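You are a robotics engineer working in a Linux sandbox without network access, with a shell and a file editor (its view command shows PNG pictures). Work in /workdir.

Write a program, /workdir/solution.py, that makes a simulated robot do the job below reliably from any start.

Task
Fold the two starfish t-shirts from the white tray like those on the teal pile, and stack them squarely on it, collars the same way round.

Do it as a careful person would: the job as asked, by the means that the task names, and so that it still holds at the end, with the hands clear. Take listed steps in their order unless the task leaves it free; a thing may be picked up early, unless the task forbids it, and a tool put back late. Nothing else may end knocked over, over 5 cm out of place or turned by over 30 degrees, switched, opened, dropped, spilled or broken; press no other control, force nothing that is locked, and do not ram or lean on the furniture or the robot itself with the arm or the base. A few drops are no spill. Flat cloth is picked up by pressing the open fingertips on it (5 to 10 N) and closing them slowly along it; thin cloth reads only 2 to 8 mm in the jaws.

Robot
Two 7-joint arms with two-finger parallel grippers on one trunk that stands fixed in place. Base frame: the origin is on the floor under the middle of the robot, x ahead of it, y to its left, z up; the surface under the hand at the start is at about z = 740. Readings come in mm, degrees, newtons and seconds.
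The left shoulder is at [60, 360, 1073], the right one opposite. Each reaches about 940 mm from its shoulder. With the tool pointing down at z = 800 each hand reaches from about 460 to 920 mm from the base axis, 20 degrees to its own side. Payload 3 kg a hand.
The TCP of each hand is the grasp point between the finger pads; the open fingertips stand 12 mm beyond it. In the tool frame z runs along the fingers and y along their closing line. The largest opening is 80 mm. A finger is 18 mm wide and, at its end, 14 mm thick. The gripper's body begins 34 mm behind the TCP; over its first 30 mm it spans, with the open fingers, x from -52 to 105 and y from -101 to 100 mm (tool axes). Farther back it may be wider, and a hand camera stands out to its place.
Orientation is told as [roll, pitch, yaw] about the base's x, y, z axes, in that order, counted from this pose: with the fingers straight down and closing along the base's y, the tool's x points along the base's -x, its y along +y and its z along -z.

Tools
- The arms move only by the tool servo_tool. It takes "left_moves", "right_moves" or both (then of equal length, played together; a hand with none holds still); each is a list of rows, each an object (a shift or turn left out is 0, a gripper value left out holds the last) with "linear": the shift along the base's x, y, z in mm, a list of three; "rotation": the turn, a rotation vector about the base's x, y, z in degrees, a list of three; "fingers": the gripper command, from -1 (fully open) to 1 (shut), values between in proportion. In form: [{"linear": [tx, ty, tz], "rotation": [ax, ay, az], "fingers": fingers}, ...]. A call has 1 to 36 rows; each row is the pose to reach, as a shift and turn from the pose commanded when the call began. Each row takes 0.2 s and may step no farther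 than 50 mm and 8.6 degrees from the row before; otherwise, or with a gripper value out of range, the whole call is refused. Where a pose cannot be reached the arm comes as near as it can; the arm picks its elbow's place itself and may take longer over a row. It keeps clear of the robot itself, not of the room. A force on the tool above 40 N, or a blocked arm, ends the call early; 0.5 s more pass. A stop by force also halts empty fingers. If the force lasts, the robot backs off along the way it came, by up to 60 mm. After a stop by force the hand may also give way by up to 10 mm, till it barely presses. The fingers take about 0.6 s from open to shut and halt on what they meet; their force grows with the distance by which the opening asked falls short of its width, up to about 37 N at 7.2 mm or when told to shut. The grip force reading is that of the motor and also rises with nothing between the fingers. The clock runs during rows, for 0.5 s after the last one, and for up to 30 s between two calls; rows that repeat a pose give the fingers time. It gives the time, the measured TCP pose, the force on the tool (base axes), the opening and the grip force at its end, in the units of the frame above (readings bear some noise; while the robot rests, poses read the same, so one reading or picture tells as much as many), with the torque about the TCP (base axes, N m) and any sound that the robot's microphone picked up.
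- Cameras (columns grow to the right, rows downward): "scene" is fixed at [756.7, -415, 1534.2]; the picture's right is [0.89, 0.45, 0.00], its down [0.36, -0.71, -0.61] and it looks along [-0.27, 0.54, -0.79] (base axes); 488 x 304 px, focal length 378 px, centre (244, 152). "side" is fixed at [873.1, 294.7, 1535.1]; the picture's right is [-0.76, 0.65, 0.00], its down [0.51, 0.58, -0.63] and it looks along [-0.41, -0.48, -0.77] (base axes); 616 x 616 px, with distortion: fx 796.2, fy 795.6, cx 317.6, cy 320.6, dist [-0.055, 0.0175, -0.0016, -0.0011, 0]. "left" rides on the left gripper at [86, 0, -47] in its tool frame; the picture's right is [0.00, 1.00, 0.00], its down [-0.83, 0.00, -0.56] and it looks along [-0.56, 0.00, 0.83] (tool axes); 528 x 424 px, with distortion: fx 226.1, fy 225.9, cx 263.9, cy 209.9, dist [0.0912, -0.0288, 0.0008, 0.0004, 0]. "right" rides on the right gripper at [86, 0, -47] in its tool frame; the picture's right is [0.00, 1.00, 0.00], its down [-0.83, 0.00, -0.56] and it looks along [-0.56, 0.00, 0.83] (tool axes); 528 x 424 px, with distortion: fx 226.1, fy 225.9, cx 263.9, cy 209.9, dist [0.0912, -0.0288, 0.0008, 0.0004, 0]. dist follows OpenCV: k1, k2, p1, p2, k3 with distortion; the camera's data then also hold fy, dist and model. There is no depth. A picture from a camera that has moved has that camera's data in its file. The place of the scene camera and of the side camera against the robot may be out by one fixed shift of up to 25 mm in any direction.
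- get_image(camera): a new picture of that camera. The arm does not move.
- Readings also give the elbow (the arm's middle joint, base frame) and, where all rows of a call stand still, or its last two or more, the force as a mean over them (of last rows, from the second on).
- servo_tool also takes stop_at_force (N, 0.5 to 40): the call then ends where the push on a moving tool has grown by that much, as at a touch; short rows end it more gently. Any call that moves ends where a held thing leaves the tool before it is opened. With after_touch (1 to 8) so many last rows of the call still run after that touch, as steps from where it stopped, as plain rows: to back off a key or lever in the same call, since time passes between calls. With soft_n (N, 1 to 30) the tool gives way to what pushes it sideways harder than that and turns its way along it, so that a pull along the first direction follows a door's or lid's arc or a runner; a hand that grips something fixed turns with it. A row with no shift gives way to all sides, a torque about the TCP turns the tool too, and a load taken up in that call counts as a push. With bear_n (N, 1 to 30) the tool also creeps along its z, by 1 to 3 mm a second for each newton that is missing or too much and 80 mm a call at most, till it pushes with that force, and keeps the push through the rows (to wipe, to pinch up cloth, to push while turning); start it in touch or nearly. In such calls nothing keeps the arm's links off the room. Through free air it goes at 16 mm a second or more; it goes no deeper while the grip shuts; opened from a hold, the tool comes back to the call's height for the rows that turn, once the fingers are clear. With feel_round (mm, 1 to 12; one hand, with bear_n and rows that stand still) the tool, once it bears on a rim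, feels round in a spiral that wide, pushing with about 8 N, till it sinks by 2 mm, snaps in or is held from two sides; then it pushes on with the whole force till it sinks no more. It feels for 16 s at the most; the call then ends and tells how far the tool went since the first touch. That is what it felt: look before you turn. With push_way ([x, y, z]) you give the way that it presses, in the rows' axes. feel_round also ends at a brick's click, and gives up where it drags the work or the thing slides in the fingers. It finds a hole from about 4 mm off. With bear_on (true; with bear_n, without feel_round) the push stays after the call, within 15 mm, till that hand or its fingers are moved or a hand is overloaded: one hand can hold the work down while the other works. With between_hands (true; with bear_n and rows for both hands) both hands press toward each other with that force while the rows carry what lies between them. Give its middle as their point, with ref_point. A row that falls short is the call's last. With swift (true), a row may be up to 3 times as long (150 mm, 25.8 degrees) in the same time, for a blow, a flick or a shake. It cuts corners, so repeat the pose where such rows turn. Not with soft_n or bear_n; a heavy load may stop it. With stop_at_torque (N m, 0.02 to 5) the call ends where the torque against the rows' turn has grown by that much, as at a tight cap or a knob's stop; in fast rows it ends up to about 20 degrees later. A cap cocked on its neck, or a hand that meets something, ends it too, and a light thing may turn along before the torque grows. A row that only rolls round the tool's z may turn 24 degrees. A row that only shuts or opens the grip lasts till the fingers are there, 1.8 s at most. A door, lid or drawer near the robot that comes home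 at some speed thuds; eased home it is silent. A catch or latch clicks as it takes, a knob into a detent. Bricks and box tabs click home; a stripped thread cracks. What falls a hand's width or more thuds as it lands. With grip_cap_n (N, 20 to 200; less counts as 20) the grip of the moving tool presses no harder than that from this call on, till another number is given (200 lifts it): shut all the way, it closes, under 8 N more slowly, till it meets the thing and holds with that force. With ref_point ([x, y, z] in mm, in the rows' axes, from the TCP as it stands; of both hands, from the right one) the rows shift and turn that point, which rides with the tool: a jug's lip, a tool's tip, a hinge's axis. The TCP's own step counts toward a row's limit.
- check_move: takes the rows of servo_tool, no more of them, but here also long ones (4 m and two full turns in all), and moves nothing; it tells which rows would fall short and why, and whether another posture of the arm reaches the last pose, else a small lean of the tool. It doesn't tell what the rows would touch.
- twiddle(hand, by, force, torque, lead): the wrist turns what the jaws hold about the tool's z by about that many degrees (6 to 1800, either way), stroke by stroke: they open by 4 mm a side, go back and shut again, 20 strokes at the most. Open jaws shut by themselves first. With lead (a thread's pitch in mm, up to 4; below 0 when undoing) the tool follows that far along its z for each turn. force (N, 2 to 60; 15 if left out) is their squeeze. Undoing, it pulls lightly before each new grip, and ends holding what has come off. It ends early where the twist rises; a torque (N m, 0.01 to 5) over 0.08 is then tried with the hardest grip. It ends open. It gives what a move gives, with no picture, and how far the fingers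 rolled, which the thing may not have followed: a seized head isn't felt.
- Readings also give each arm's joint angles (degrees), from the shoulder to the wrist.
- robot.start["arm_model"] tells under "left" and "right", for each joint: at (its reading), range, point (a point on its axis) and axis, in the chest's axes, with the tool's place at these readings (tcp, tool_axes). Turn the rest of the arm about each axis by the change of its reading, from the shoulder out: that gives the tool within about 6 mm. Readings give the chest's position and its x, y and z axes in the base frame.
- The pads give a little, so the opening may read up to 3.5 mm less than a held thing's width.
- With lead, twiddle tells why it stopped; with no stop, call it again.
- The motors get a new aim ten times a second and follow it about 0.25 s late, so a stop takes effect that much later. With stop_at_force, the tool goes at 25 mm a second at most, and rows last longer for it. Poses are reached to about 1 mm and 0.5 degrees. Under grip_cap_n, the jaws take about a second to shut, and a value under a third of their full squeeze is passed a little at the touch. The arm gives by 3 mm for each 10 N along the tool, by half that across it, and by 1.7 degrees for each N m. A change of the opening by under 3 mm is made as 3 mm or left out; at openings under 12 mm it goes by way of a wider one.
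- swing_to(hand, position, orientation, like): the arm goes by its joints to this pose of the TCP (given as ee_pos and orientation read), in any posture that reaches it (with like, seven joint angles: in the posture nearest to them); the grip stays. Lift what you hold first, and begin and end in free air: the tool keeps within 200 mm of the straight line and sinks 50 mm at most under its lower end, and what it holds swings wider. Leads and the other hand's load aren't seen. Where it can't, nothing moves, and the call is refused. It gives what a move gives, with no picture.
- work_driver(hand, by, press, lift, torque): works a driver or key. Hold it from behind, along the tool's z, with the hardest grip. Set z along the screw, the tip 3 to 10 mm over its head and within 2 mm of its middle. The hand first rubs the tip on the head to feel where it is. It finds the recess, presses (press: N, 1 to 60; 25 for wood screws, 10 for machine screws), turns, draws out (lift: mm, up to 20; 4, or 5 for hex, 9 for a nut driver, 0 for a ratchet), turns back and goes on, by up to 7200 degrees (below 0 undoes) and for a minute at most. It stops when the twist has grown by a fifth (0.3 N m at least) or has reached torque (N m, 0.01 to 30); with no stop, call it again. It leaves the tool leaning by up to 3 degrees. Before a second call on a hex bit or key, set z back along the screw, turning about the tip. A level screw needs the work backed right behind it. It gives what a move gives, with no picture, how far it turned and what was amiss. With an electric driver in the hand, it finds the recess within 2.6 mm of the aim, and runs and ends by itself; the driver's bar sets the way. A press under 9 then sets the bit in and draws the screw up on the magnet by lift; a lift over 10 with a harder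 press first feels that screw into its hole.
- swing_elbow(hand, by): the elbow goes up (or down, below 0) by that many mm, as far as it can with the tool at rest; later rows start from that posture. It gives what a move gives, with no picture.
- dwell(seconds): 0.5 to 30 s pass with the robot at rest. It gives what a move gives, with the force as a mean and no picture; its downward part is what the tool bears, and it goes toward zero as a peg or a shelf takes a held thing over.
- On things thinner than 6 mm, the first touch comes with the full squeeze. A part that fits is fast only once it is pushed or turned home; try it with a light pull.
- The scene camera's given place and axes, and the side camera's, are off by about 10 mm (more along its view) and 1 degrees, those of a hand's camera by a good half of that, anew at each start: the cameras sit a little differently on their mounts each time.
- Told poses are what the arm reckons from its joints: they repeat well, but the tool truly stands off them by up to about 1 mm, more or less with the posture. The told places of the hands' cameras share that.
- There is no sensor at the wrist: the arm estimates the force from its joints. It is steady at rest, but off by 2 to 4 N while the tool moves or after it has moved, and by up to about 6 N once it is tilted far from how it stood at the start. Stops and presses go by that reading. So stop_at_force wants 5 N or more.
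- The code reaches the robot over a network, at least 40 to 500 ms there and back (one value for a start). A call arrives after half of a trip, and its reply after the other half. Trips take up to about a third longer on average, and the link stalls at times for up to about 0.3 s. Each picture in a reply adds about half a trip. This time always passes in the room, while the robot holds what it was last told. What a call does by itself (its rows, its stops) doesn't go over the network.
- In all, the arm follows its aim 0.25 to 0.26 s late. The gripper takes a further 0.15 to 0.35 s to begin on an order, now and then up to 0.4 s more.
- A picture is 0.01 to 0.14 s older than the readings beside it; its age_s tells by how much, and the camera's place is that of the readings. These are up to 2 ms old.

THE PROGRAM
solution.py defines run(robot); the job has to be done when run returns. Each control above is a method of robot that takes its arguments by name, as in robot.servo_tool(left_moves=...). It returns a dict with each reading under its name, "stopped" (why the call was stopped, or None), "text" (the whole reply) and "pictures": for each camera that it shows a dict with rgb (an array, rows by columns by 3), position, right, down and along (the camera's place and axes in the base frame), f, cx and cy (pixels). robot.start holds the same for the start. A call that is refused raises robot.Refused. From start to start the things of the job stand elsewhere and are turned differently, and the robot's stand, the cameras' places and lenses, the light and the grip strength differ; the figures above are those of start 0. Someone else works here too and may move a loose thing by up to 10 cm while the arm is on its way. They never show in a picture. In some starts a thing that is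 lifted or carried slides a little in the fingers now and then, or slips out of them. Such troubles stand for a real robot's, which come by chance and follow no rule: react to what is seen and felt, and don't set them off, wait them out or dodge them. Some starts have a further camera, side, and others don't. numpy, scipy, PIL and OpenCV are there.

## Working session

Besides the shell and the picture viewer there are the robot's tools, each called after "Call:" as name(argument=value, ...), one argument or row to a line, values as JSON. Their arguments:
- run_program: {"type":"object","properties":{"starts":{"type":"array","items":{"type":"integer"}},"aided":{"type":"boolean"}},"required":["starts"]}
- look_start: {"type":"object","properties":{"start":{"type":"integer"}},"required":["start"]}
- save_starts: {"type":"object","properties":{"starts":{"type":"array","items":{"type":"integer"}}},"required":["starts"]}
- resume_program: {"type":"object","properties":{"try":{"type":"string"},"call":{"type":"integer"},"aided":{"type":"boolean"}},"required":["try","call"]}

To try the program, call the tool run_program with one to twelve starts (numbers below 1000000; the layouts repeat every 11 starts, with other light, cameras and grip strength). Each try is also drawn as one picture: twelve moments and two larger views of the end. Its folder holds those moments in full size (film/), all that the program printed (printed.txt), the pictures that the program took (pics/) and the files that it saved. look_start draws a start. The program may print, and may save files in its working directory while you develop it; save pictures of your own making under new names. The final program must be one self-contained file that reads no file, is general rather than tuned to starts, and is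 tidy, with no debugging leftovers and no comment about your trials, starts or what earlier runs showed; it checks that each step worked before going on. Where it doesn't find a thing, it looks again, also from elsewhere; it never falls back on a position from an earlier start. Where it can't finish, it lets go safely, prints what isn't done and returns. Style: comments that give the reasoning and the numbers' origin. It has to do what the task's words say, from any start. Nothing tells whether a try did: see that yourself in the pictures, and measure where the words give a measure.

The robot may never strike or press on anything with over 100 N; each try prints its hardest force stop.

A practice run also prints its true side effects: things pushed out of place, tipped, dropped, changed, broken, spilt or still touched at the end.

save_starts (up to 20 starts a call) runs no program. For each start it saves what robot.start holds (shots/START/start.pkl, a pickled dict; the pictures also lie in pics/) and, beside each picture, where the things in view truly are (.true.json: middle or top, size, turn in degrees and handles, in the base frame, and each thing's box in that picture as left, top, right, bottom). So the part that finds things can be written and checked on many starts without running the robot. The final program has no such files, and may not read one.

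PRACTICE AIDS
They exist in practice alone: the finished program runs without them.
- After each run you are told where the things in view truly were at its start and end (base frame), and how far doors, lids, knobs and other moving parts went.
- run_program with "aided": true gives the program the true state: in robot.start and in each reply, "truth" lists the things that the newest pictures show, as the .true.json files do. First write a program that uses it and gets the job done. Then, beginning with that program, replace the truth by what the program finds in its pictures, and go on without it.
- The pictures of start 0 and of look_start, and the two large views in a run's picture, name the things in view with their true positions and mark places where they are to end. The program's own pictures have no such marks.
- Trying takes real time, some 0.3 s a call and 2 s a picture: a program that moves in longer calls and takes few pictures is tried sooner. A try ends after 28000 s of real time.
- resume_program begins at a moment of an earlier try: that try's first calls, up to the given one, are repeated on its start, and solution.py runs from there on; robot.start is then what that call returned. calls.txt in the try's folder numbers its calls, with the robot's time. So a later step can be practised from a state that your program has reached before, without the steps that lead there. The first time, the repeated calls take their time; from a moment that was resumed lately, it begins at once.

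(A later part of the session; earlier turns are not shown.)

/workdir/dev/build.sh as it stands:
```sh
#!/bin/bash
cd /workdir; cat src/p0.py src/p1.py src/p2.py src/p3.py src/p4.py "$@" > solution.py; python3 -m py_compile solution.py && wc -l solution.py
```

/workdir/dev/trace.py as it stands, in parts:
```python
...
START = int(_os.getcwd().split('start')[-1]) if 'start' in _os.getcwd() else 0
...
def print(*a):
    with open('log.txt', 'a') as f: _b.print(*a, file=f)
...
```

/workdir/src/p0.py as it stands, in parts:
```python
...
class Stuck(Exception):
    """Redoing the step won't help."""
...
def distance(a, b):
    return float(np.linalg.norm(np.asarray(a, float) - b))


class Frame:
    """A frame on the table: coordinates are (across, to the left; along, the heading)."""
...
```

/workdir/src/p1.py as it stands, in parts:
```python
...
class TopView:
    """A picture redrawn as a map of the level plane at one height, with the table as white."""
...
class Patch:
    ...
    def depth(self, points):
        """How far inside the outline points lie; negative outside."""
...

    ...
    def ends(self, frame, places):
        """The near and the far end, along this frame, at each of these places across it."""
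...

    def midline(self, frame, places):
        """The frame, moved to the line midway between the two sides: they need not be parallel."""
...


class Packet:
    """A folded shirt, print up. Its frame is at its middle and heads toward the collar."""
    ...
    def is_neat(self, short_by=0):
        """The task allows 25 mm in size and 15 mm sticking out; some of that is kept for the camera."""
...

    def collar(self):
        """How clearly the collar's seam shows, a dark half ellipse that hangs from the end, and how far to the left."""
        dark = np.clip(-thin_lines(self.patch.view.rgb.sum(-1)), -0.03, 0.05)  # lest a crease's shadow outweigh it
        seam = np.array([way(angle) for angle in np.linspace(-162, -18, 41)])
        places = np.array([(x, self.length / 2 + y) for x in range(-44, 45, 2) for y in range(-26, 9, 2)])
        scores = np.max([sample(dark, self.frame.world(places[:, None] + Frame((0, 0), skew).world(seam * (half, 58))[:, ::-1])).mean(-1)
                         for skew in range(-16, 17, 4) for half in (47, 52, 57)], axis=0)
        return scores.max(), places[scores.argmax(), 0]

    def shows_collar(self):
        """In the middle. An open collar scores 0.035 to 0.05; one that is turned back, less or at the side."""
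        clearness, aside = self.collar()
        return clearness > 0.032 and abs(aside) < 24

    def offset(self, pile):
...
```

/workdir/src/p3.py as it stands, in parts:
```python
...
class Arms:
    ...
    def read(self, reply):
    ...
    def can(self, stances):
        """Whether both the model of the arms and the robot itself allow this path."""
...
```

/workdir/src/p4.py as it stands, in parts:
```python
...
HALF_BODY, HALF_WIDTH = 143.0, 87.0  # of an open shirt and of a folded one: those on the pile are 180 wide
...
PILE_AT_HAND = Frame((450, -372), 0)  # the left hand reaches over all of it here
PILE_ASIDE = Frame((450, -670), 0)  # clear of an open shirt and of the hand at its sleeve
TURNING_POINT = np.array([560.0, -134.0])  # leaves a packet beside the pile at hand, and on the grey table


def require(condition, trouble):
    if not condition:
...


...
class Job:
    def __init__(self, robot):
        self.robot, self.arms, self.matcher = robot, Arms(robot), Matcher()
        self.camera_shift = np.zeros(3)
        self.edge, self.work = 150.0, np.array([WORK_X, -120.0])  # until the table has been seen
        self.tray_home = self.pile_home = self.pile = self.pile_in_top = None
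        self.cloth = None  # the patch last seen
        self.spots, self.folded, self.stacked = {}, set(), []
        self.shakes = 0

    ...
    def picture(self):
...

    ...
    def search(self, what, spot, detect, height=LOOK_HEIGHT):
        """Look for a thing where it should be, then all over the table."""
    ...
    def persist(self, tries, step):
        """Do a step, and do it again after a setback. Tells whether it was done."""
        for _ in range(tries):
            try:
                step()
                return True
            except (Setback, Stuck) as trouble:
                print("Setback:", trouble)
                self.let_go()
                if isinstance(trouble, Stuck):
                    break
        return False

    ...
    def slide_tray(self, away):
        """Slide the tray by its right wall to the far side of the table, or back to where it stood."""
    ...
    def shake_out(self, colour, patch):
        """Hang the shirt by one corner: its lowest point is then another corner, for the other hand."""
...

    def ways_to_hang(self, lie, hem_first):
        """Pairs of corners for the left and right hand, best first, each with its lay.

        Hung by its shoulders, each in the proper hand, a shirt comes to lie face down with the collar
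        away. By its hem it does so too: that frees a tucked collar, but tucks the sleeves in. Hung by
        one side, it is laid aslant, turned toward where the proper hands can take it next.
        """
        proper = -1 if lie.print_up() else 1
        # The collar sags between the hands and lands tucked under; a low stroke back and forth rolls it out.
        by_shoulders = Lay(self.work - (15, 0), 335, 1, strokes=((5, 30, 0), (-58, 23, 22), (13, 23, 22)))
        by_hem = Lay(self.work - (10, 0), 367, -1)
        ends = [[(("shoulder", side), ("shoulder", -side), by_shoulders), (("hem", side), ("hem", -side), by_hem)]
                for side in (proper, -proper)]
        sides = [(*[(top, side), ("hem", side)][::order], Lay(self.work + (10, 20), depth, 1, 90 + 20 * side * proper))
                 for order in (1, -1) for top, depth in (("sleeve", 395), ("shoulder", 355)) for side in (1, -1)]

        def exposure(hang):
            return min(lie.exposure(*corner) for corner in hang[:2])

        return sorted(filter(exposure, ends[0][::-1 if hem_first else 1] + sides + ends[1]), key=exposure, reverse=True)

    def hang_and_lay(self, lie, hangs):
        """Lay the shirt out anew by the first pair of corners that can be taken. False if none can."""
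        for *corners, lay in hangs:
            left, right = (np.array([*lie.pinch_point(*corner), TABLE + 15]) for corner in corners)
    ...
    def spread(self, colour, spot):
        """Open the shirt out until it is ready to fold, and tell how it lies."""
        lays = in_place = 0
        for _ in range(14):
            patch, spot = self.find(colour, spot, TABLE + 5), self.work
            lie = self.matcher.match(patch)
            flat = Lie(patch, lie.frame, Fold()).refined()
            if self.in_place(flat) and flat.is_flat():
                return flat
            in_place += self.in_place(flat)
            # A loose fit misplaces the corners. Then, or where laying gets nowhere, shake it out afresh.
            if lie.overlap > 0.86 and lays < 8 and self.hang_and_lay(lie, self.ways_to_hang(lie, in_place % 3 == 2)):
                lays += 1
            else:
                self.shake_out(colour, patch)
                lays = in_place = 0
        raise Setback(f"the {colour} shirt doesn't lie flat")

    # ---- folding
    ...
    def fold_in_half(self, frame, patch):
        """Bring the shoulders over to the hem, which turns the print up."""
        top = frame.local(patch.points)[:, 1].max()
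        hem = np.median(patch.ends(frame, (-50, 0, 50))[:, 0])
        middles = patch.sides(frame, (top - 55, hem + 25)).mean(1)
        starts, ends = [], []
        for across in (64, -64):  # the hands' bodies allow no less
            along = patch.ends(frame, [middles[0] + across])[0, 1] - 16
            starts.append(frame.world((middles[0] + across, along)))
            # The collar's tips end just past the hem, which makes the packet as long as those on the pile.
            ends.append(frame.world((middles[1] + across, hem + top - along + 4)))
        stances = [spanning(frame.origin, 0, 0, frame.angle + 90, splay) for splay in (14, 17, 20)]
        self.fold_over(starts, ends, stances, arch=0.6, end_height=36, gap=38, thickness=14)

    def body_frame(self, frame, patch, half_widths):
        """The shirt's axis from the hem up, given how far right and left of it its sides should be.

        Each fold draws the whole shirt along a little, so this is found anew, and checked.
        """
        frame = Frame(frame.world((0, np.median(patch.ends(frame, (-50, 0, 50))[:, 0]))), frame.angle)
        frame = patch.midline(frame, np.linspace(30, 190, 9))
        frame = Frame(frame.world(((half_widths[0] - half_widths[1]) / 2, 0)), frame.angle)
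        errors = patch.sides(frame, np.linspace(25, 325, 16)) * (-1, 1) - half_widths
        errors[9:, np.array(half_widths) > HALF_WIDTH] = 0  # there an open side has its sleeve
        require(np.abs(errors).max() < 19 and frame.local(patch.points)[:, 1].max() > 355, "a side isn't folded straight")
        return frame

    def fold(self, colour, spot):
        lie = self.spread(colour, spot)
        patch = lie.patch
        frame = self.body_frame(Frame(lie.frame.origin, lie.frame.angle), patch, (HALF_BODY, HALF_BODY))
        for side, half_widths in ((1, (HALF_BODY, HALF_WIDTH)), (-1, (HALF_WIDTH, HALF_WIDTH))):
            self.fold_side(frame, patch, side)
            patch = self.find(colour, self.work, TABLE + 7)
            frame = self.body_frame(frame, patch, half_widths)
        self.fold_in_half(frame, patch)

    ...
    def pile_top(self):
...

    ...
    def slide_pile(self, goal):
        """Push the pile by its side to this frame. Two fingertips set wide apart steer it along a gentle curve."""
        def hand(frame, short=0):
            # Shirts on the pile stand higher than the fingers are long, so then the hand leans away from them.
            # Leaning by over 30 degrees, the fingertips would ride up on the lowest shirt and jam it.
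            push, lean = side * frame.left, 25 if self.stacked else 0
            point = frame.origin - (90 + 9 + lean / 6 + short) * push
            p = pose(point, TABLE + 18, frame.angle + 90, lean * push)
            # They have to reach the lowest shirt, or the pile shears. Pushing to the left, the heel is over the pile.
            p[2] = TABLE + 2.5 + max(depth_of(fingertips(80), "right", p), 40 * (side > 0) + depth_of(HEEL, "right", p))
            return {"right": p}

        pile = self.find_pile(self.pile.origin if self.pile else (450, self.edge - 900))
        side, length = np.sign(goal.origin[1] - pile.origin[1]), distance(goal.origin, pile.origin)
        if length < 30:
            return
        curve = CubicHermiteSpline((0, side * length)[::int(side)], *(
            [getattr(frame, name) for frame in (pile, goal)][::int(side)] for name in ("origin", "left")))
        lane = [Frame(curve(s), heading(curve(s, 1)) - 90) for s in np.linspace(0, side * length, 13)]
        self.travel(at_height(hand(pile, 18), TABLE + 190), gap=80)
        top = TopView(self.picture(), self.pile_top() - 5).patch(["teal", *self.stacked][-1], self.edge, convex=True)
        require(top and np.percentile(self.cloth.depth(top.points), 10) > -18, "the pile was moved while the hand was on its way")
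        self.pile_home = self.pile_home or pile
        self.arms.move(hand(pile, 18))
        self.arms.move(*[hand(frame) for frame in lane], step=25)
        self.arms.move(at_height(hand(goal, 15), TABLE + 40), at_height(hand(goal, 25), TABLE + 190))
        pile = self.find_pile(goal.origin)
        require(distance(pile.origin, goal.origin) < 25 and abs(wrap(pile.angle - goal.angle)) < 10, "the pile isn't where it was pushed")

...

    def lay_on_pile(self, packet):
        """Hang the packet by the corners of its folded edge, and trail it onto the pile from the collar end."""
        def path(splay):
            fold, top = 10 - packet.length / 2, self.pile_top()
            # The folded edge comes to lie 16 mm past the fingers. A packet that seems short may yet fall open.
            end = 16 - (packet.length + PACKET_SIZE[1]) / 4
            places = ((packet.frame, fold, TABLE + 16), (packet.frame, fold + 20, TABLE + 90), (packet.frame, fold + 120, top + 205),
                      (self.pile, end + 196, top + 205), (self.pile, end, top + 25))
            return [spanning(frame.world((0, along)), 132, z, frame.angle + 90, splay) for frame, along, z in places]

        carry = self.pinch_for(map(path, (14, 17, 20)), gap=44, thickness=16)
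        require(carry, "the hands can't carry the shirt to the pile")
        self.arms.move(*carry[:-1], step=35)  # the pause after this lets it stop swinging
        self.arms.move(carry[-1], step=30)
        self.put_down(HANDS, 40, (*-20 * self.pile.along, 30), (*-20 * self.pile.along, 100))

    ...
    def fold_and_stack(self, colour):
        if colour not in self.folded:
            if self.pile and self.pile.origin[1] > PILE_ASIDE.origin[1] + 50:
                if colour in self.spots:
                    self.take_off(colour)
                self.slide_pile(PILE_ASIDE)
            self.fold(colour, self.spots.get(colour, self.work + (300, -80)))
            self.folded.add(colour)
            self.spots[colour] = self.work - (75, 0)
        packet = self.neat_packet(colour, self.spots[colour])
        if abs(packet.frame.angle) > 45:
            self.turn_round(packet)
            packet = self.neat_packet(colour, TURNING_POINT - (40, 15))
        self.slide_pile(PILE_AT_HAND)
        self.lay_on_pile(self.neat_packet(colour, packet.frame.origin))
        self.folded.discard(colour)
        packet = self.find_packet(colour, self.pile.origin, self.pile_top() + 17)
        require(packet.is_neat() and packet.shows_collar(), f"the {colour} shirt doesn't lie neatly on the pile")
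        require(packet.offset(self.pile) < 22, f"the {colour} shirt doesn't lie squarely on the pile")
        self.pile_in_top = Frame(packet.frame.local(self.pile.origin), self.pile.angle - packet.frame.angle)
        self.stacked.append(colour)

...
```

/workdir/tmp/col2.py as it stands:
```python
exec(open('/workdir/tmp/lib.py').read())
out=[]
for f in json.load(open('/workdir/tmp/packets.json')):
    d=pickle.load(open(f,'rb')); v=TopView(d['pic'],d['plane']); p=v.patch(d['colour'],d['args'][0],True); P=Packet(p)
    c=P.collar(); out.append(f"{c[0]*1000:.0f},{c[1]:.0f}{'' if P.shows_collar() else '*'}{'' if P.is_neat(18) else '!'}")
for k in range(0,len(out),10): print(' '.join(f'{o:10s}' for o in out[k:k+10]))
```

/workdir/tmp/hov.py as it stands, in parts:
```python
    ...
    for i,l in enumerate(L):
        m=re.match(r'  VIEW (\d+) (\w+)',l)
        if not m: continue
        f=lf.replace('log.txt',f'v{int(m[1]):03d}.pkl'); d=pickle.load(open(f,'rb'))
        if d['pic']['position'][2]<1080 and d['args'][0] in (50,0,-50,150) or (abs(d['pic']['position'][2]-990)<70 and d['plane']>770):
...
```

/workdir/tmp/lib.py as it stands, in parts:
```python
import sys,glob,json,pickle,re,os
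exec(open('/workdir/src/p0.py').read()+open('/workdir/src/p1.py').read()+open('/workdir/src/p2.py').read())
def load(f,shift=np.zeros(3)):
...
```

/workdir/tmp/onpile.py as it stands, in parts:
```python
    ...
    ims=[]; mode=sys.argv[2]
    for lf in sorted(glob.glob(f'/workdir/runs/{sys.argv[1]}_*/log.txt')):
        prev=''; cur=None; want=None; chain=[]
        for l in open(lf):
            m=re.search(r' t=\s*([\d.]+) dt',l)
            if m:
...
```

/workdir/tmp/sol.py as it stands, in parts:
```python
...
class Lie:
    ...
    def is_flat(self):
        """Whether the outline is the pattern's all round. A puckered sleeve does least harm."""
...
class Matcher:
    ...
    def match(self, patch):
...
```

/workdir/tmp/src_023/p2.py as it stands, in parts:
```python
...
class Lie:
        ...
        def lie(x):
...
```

View /workdir/tmp/a.png

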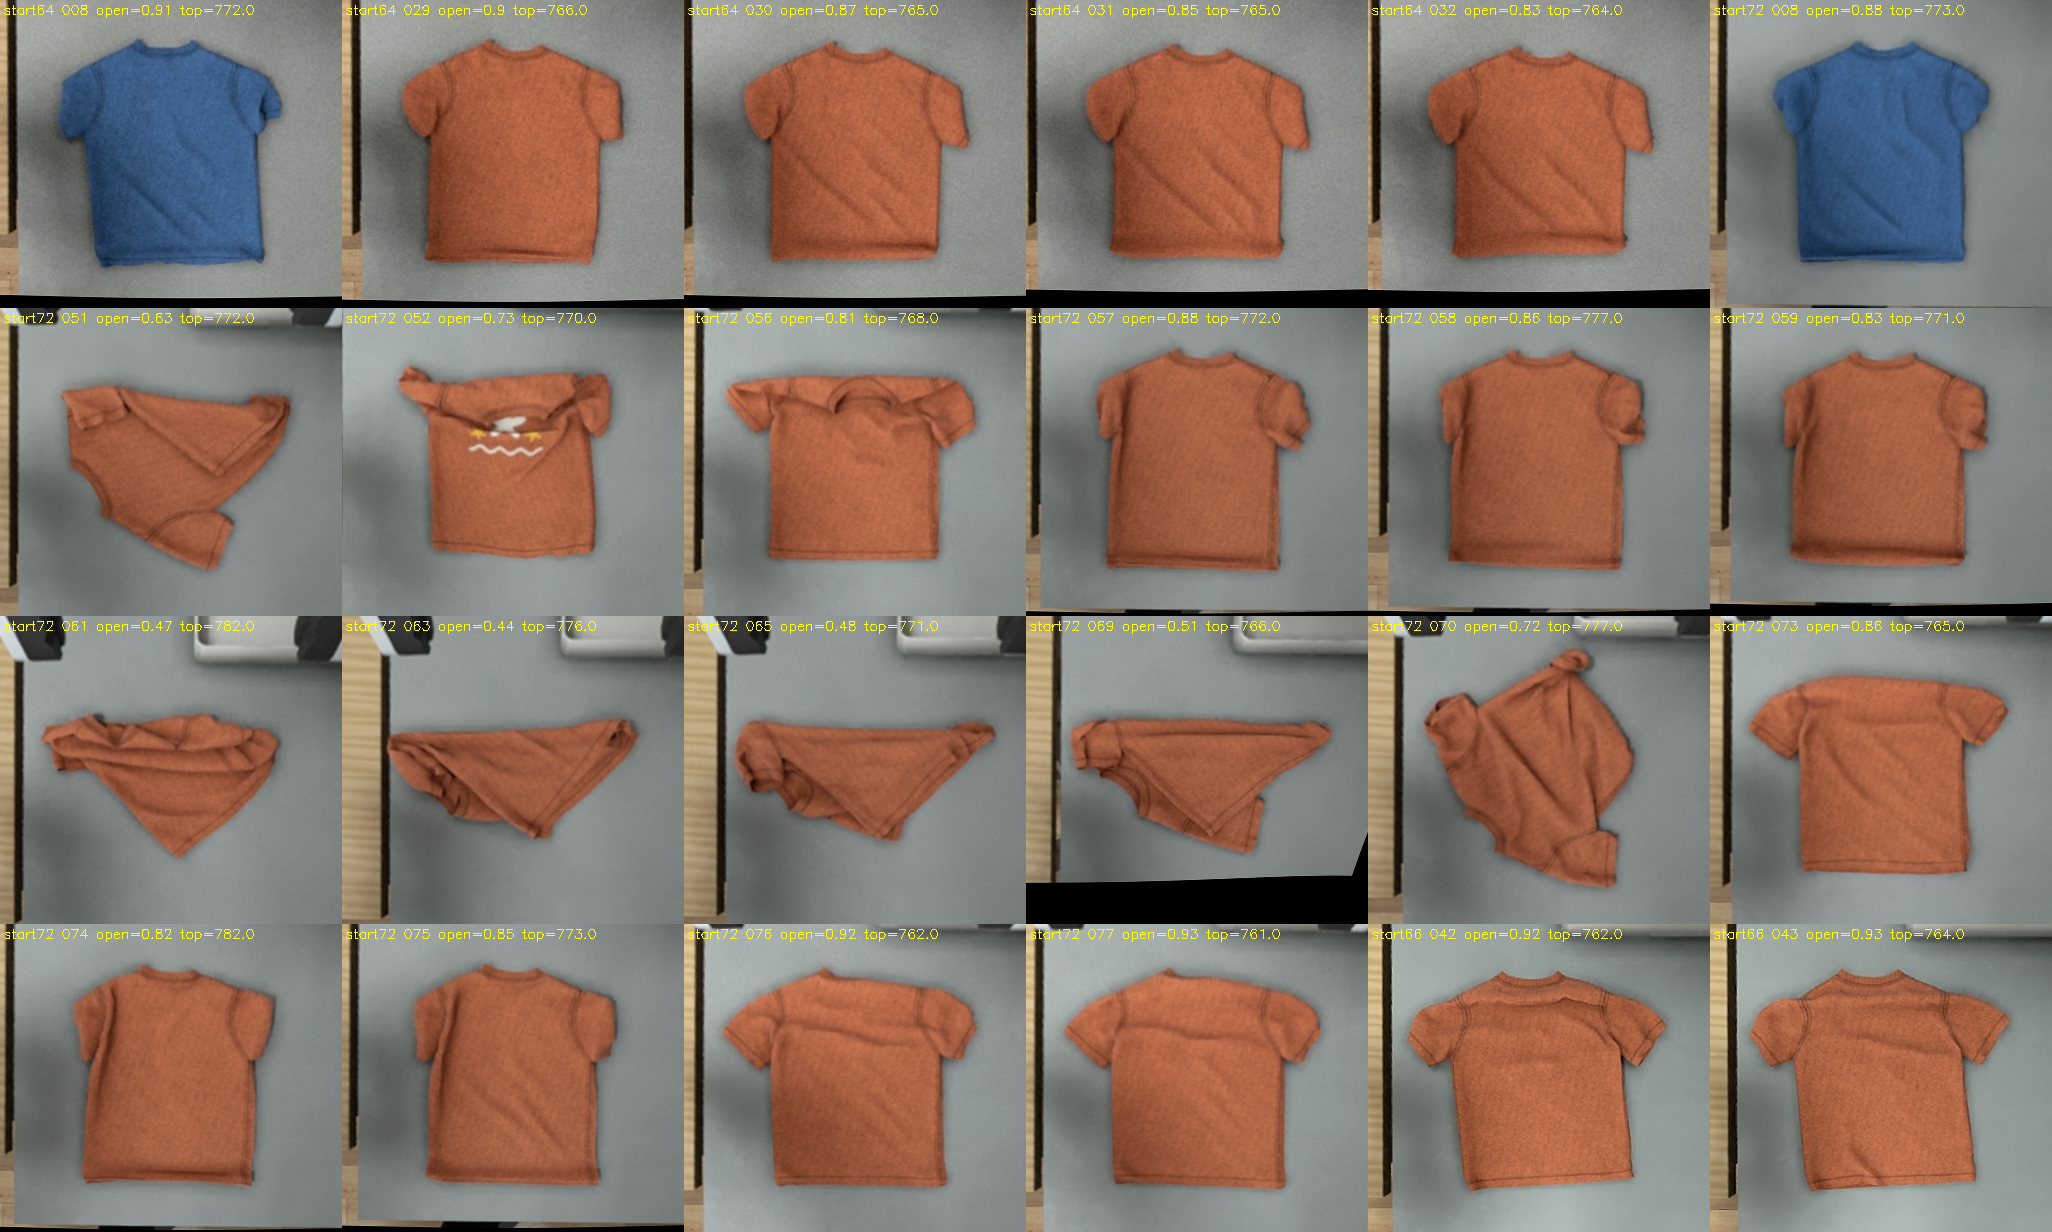

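```bash
cd /workdir; cp -r src tmp/src_bak_1330; python3 - <<'E'
import re
def sub(f,a,b):
    s=open(f).read(); assert s.count(a)==1,(a,s.count(a)); open(f,'w').write(s.replace(a,b))
p='src/p4.py'
sub(p,'''    def ways_to_hang(self, lie, hem_first):
        """Pairs of corners for the left and right hand, best first, each with its lay.

        Hung by its shoulders, each in the proper hand, a shirt comes to lie face down with the collar
        away. By its hem it does so too: that frees a tucked collar, but tucks the sleeves in. Hung by
        one side, it is laid aslant, turned toward where the proper hands can take it next.
        """
''','''    def ways_to_hang(self, lie, hung_by):
        """Pairs of corners for the left and right hand, best first, each with its lay.

        Hung by its shoulders, each in the proper hand, a shirt comes to lie face down with the collar
        away. By its hem it does so too: that frees a tucked collar, but tucks the sleeves in, so the
        shoulders come next. Hung by one side, it is laid aslant, turned toward where the proper hands
        can take it. hung_by names the corners of the lays so far.
        """
''')
sub(p,'''        return sorted(filter(exposure, ends[0][::-1 if hem_first else 1] + sides + ends[1]), key=exposure, reverse=True)

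    def hang_and_lay(self, lie, hangs):
        """Lay the shirt out anew by the first pair of corners that can be taken. False if none can."""
''','''        due = ends[0][0] if hung_by[-1:] == [{"hem"}] else ends[0][1] if hung_by[-2:] == [{"shoulder"}] * 2 else None
        return sorted(filter(exposure, ends[0] + sides + ends[1]), key=lambda hang: (hang is due, exposure(hang)), reverse=True)

    def hang_and_lay(self, lie, hangs):
        """Lay the shirt out anew by the first pair of corners that can be taken, and name them. None if none can."""
''')
sub(p,'''                return True
        return False

    def in_place''','''                return {name for name, _ in corners}
        return None

    def in_place''')
sub(p,'''        """Open the shirt out until it is ready to fold, and tell how it lies."""
        lays = in_place = 0
        for _ in range(14):
''','''        """Open the shirt out until it is ready to fold. Gives its axis and its patch."""
        hung_by = []
        for _ in range(14):
            if self.arms.reply["time_s"] > PATIENCE:
                raise Stuck(f"the {colour} shirt takes too long")
''')
sub(p,'''            if self.in_place(flat) and flat.is_flat():
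                return flat
            in_place += self.in_place(flat)
            # A loose fit misplaces the corners. Then, or where laying gets nowhere, shake it out afresh.
            if lie.overlap > 0.86 and lays < 8 and self.hang_and_lay(lie, self.ways_to_hang(lie, in_place % 3 == 2)):
                lays += 1
            else:
                self.shake_out(colour, patch)
                lays = in_place = 0
''','''            if self.in_place(flat) and flat.is_flat():
                with suppress(Setback):  # one that lies too much askew is laid again
                    return self.body_frame(Frame(flat.frame.origin, flat.frame.angle), patch, (HALF_BODY, HALF_BODY)), patch
            # A loose fit misplaces the corners. Then, or where laying gets nowhere, shake it out afresh.
            corners = lie.overlap > 0.86 and len(hung_by) < 9 and self.hang_and_lay(lie, self.ways_to_hang(lie, hung_by))
            if corners:
                hung_by.append(corners)
            else:
                self.shake_out(colour, patch)
                hung_by = []
''')
sub(p,'''        lie = self.spread(colour, spot)
        patch = lie.patch
        frame = self.body_frame(Frame(lie.frame.origin, lie.frame.angle), patch, (HALF_BODY, HALF_BODY))
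''','''        frame, patch = self.spread(colour, spot)
''')
sub(p,'frame = patch.midline(frame, np.linspace(30, 190, 9))','frame = patch.midline(frame, np.linspace(30, 174, 9))')
sub(p,'errors[9:, np.array','errors[8:, np.array')
sub(p,'''TURNING_POINT = np.array([560.0, -134.0])  # leaves a packet beside the pile at hand, and on the grey table
''','''TURNING_POINT = np.array([560.0, -134.0])  # leaves a packet beside the pile at hand, and on the grey table
PATIENCE = 2000.0  # seconds after which no shirt is opened out anew: three times what the job should take
''')
sub(p,'''        top = TopView(self.picture(), self.pile_top() - 5).patch(["teal", *self.stacked][-1], self.edge, convex=True)
        require(top and np.percentile(self.cloth.depth(top.points), 10) > -18, "the pile was moved while the hand was on its way")
        self.pile_home = self.pile_home or pile
''','''        # This slanting glance may mislead, so it doesn't count against two looks from above that agree.
        top = TopView(self.picture(), self.pile_top() - 5).patch(["teal", *self.stacked][-1], pile.origin[1] + 200, convex=True)
        confirmed, self.approached = self.approached and distance(self.approached.origin, pile.origin) < 10, pile
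        require(confirmed or top and np.percentile(self.cloth.depth(top.points), 10) > -18, "the pile was moved meanwhile")
        self.pile_home, self.approached = self.pile_home or pile, None
''')
sub(p,'self.tray_home = self.pile_home = self.pile = self.pile_in_top = None','self.tray_home = self.pile_home = self.pile = self.pile_in_top = self.approached = None')
sub('src/p1.py','for y in range(-26, 9, 2)','for y in range(-26, 25, 2)')
E
python3 tmp/col2.py; cat > tmp/ends.py <<'E'
exec(open('/workdir/tmp/lib.py').read())
for lf in sorted(glob.glob(f'/workdir/runs/{sys.argv[1]}_*/log.txt')):
    want=None
    for l in open(lf):
        m=re.search(r' t=\s*([\d.]+) dt',l)
        if m and 'lay_on_pile' in l.split()[1]: want=1
        m=re.match(r'  VIEW (\d+) (\w+)',l)
        if m and want and m[2]!='teal':
            want=None; f=lf.replace('log.txt',f'v{int(m[1]):03d}.pkl'); d=pickle.load(open(f,'rb'))
            p=TopView(d['pic'],d['plane']).patch(d['colour'],d['args'][0],False); P=Packet(TopView(d['pic'],d['plane']).patch(d['colour'],d['args'][0],True))
            e=p.ends(P.frame,np.linspace(-70,70,15))[:,1]; c=P.collar()
            print(f.split('start')[1], f"c{c[0]*1000:.0f},{c[1]:3.0f} {P.width:.0f}x{P.length:.0f} fill {P.fill:.3f} out {e.max()-np.median(e):4.1f}", (e-e.max()).round().astype(int).tolist())
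E
python3 tmp/ends.py 034
```

```text
50,0       41,34*     46,-4      36,30*     50,-2      48,4       46,2       46,8       49,-2      41,2      
39,-4      41,2       45,2       49,0       41,-32*    45,2!      28,38*     50,0       39,34*     32,36*    
49,-2      29,-36*    32,8       50,-2      35,14      40,0!      49,-2      28,44*     30,-18*    50,-2     
25,42*     45,8       46,10      45,4       49,-2      32,42*     50,-2      43,12      27,4*      28,-36*   
27,-36*    49,10      47,10      48,10      48,10      28,-36*    48,8       48,14      37,-6!     28,-18*!  
48,20      31,-18*!   42,8       49,10      30,-18*!   49,-30*    28,-36*    37,10      47,12      47,12     
47,12     
62/v018.pkl c45,  8 190x193 fill 0.954 out  8.4 [-19, -13, -8, 0, -2, -7, -9, -10, -10, -10, -9, -7, -3, -4, -8]
63/v018.pkl c48, -4 178x189 fill 0.974 out  7.0 [-9, -4, 0, -2, -5, -7, -9, -11, -13, -12, -12, -2, -4, -5, -7]
63/v039.pkl c45,  6 172x184 fill 0.976 out  3.8 [-1, -1, -2, -2, -4, -9, -13, -16, -18, -15, -9, 0, 0, -2, -5]
63/v062.pkl c48, -2 178x183 fill 0.963 out  6.4 [-3, -3, -2, -2, -11, -13, -14, -14, -15, -11, -6, 0, -2, -5, -9]
64/v019.pkl c47,  8 193x193 fill 0.963 out  8.8 [-7, -9, -4, 0, -4, -7, -11, -13, -14, -15, -15, -15, -8, -8, -14]
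64/v043.pkl c47, 10 184x188 fill 0.966 out  7.4 [-5, -6, -4, -1, -1, -9, -12, -14, -14, -17, -13, -8, 0, -4, -7]
65/v026.pkl c48, -6 187x195 fill 0.956 out  6.5 [-12, -3, 0, -6, -9, -10, -11, -11, -10, -9, -7, 0, -5, -6, -6]
65/v047.pkl c47,  0 182x179 fill 0.973 out  4.7 [-5, -6, 0, 0, -2, -4, -3, -5, -5, -5, -6, -4, -4, -6, -6]
66/v028.pkl c49,  2 192x185 fill 0.968 out  3.4 [-3, -3, 0, 0, -3, -3, -5, -6, -6, -4, -1, -1, -3, -6, -6]
67/v017.pkl c46,  0 194x189 fill 0.969 out  6.8 [-9, -4, 0, -2, -5, -7, -9, -10, -10, -9, -7, 0, 0, -6, -9]
67/v038.pkl c49,  0 177x180 fill 0.973 out  6.6 [-5, -3, 0, -2, -6, -11, -12, -13, -12, -9, -8, -2, -4, -7, -8]
68/v016.pkl c47, -4 182x188 fill 0.963 out  1.9 [-2, 0, -1, -1, -1, -2, -2, -3, -2, -4, -3, -3, -4, -2, -2]
68/v037.pkl c49,  0 177x182 fill 0.959 out  7.9 [-8, -5, 0, -4, -9, -14, -15, -14, -14, -12, -8, -3, -5, -8, -9]
69/v016.pkl c46, 16 188x186 fill 0.949 out  8.4 [-5, -5, -5, 0, 0, -7, -9, -12, -10, -9, -9, -8, -8, -10, -13]
69/v039.pkl c46, 28 192x186 fill 0.941 out 11.9 [-5, -5, -5, -4, -2, 0, -6, -12, -15, -15, -15, -15, -15, -14, -12]
69/v060.pkl c49, 12 190x183 fill 0.962 out  6.9 [-11, -7, -4, 0, 0, -6, -9, -9, -10, -10, -7, -3, -1, -4, -8]
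71/v018.pkl c45,  0 178x188 fill 0.972 out  7.4 [-9, -4, 0, -2, -7, -11, -10, -10, -10, -9, -7, -2, -2, -6, -12]
71/v038.pkl c49, 22 184x191 fill 0.941 out 16.5 [-21, -21, -20, -18, -18, -17, -17, -17, -16, -6, -3, -3, -3, 0, 0]
72/v019.pkl c46,-24 188x188 fill 0.954 out  1.9 [-1, 0, 0, 0, 0, -2, -8, -9, -7, -1, -1, -7, -9, -10, -10]
72/v043.pkl c46,-16 187x188 fill 0.959 out  6.6 [-6, -5, -7, -8, -8, -9, -8, -8, -7, -2, 0, -6, -9, -6, -5]
73/v021.pkl c46,  6 189x191 fill 0.955 out  6.4 [-11, -10, -6, -1, -7, -10, -9, -9, -6, -6, -5, -3, 0, 0, -14]
73/v042.pkl c46,  2 178x193 fill 0.942 out 12.1 [-6, -4, 0, -4, -8, -11, -13, -13, -15, -15, -14, -10, -12, -22, -25]
```

```bash
cd /workdir; python3 - <<'E'
def sub(f,a,b):
    s=open(f).read(); assert s.count(a)==1,(a,s.count(a)); open(f,'w').write(s.replace(a,b))
p='src/p4.py'
sub('src/p1.py','''        """In the middle. An open collar scores 0.035 to 0.05; one that is turned back, less or at the side."""
        clearness, aside = self.collar()
        return clearness > 0.032 and abs(aside) < 24
''','''        """In the middle. An open collar scores 0.04 to 0.05; one that is turned back, less or at the side."""
        clearness, aside = self.collar()
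        return clearness > 0.034 and abs(aside) < 23

    def sticks_out(self, colour):
        """How far anything stands past the rest of the collar's end, where the hem may show."""
        outline = self.patch.view.patch(colour, self.frame.origin[1] + 200)
        ends = outline.ends(self.frame, np.linspace(-70, 70, 15))[:, 1]
        return ends.max() - np.median(ends)
''')
sub(p,'''        require(packet.is_neat() and packet.shows_collar(), f"the {colour} shirt doesn't lie neatly on the pile")
''','''        require(packet.is_neat() and packet.shows_collar() and packet.sticks_out(colour) < 15,
                f"the {colour} shirt doesn't lie neatly on the pile")
''')
sub(p,'hem + top - along + 4','hem + top - along + 7')
sub(p,'''            # The folded edge comes to lie 16 mm past the fingers. A packet that seems short may yet fall open.
            end = 16 -''','''            # The folded edge comes to lie 20 mm past the fingers. A packet that seems short may yet fall open.
            end = 20 -''')
E
cat > dev/w7.py <<'E'
REAL = 900
VARS = [(25, 2.5), (25, 1.0), (25, 4.5), (25, 6.5), (25, 2.5), (25, 0.0), (21, 4.5), (25, 4.5), (25, 2.5), (25, 9.0), (25, 1.0), (25, 6.5)]
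VAR = [0, 2.5]
def _mine(robot):
    self = Job(robot)
    self.persist(2, self.survey); self.persist(2, lambda: self.slide_tray(away=True))
    self.persist(2, lambda: self.slide_pile(PILE_AT_HAND))
    VAR[:] = VARS[START % 12]; print('VAR', VAR)
    for k in range(14):
        if _time.time() - _T0 > 700: break
        ok = self.persist(1, lambda: self.slide_pile(PILE_ASIDE if k % 2 == 0 else PILE_AT_HAND)); print('STEP', k, ok)
_run = _mine
E
dev/build.sh dev/trace.py dev/w7.py; sed -i 's/25 if self.stacked else 0/VAR[0]/; s/TABLE + 2.5 + max/TABLE + VAR[1] + max/' solution.py; grep -n "VAR\[" solution.py
```

```text
1402 solution.py
1136:            push, lean = side * frame.left, VAR[0]
1140:            p[2] = TABLE + VAR[1] + max(depth_of(fingertips(80), "right", p), 40 * (side > 0) + depth_of(HEEL, "right", p))
1398:    VAR[:] = VARS[START % 12]; print('VAR', VAR)
```

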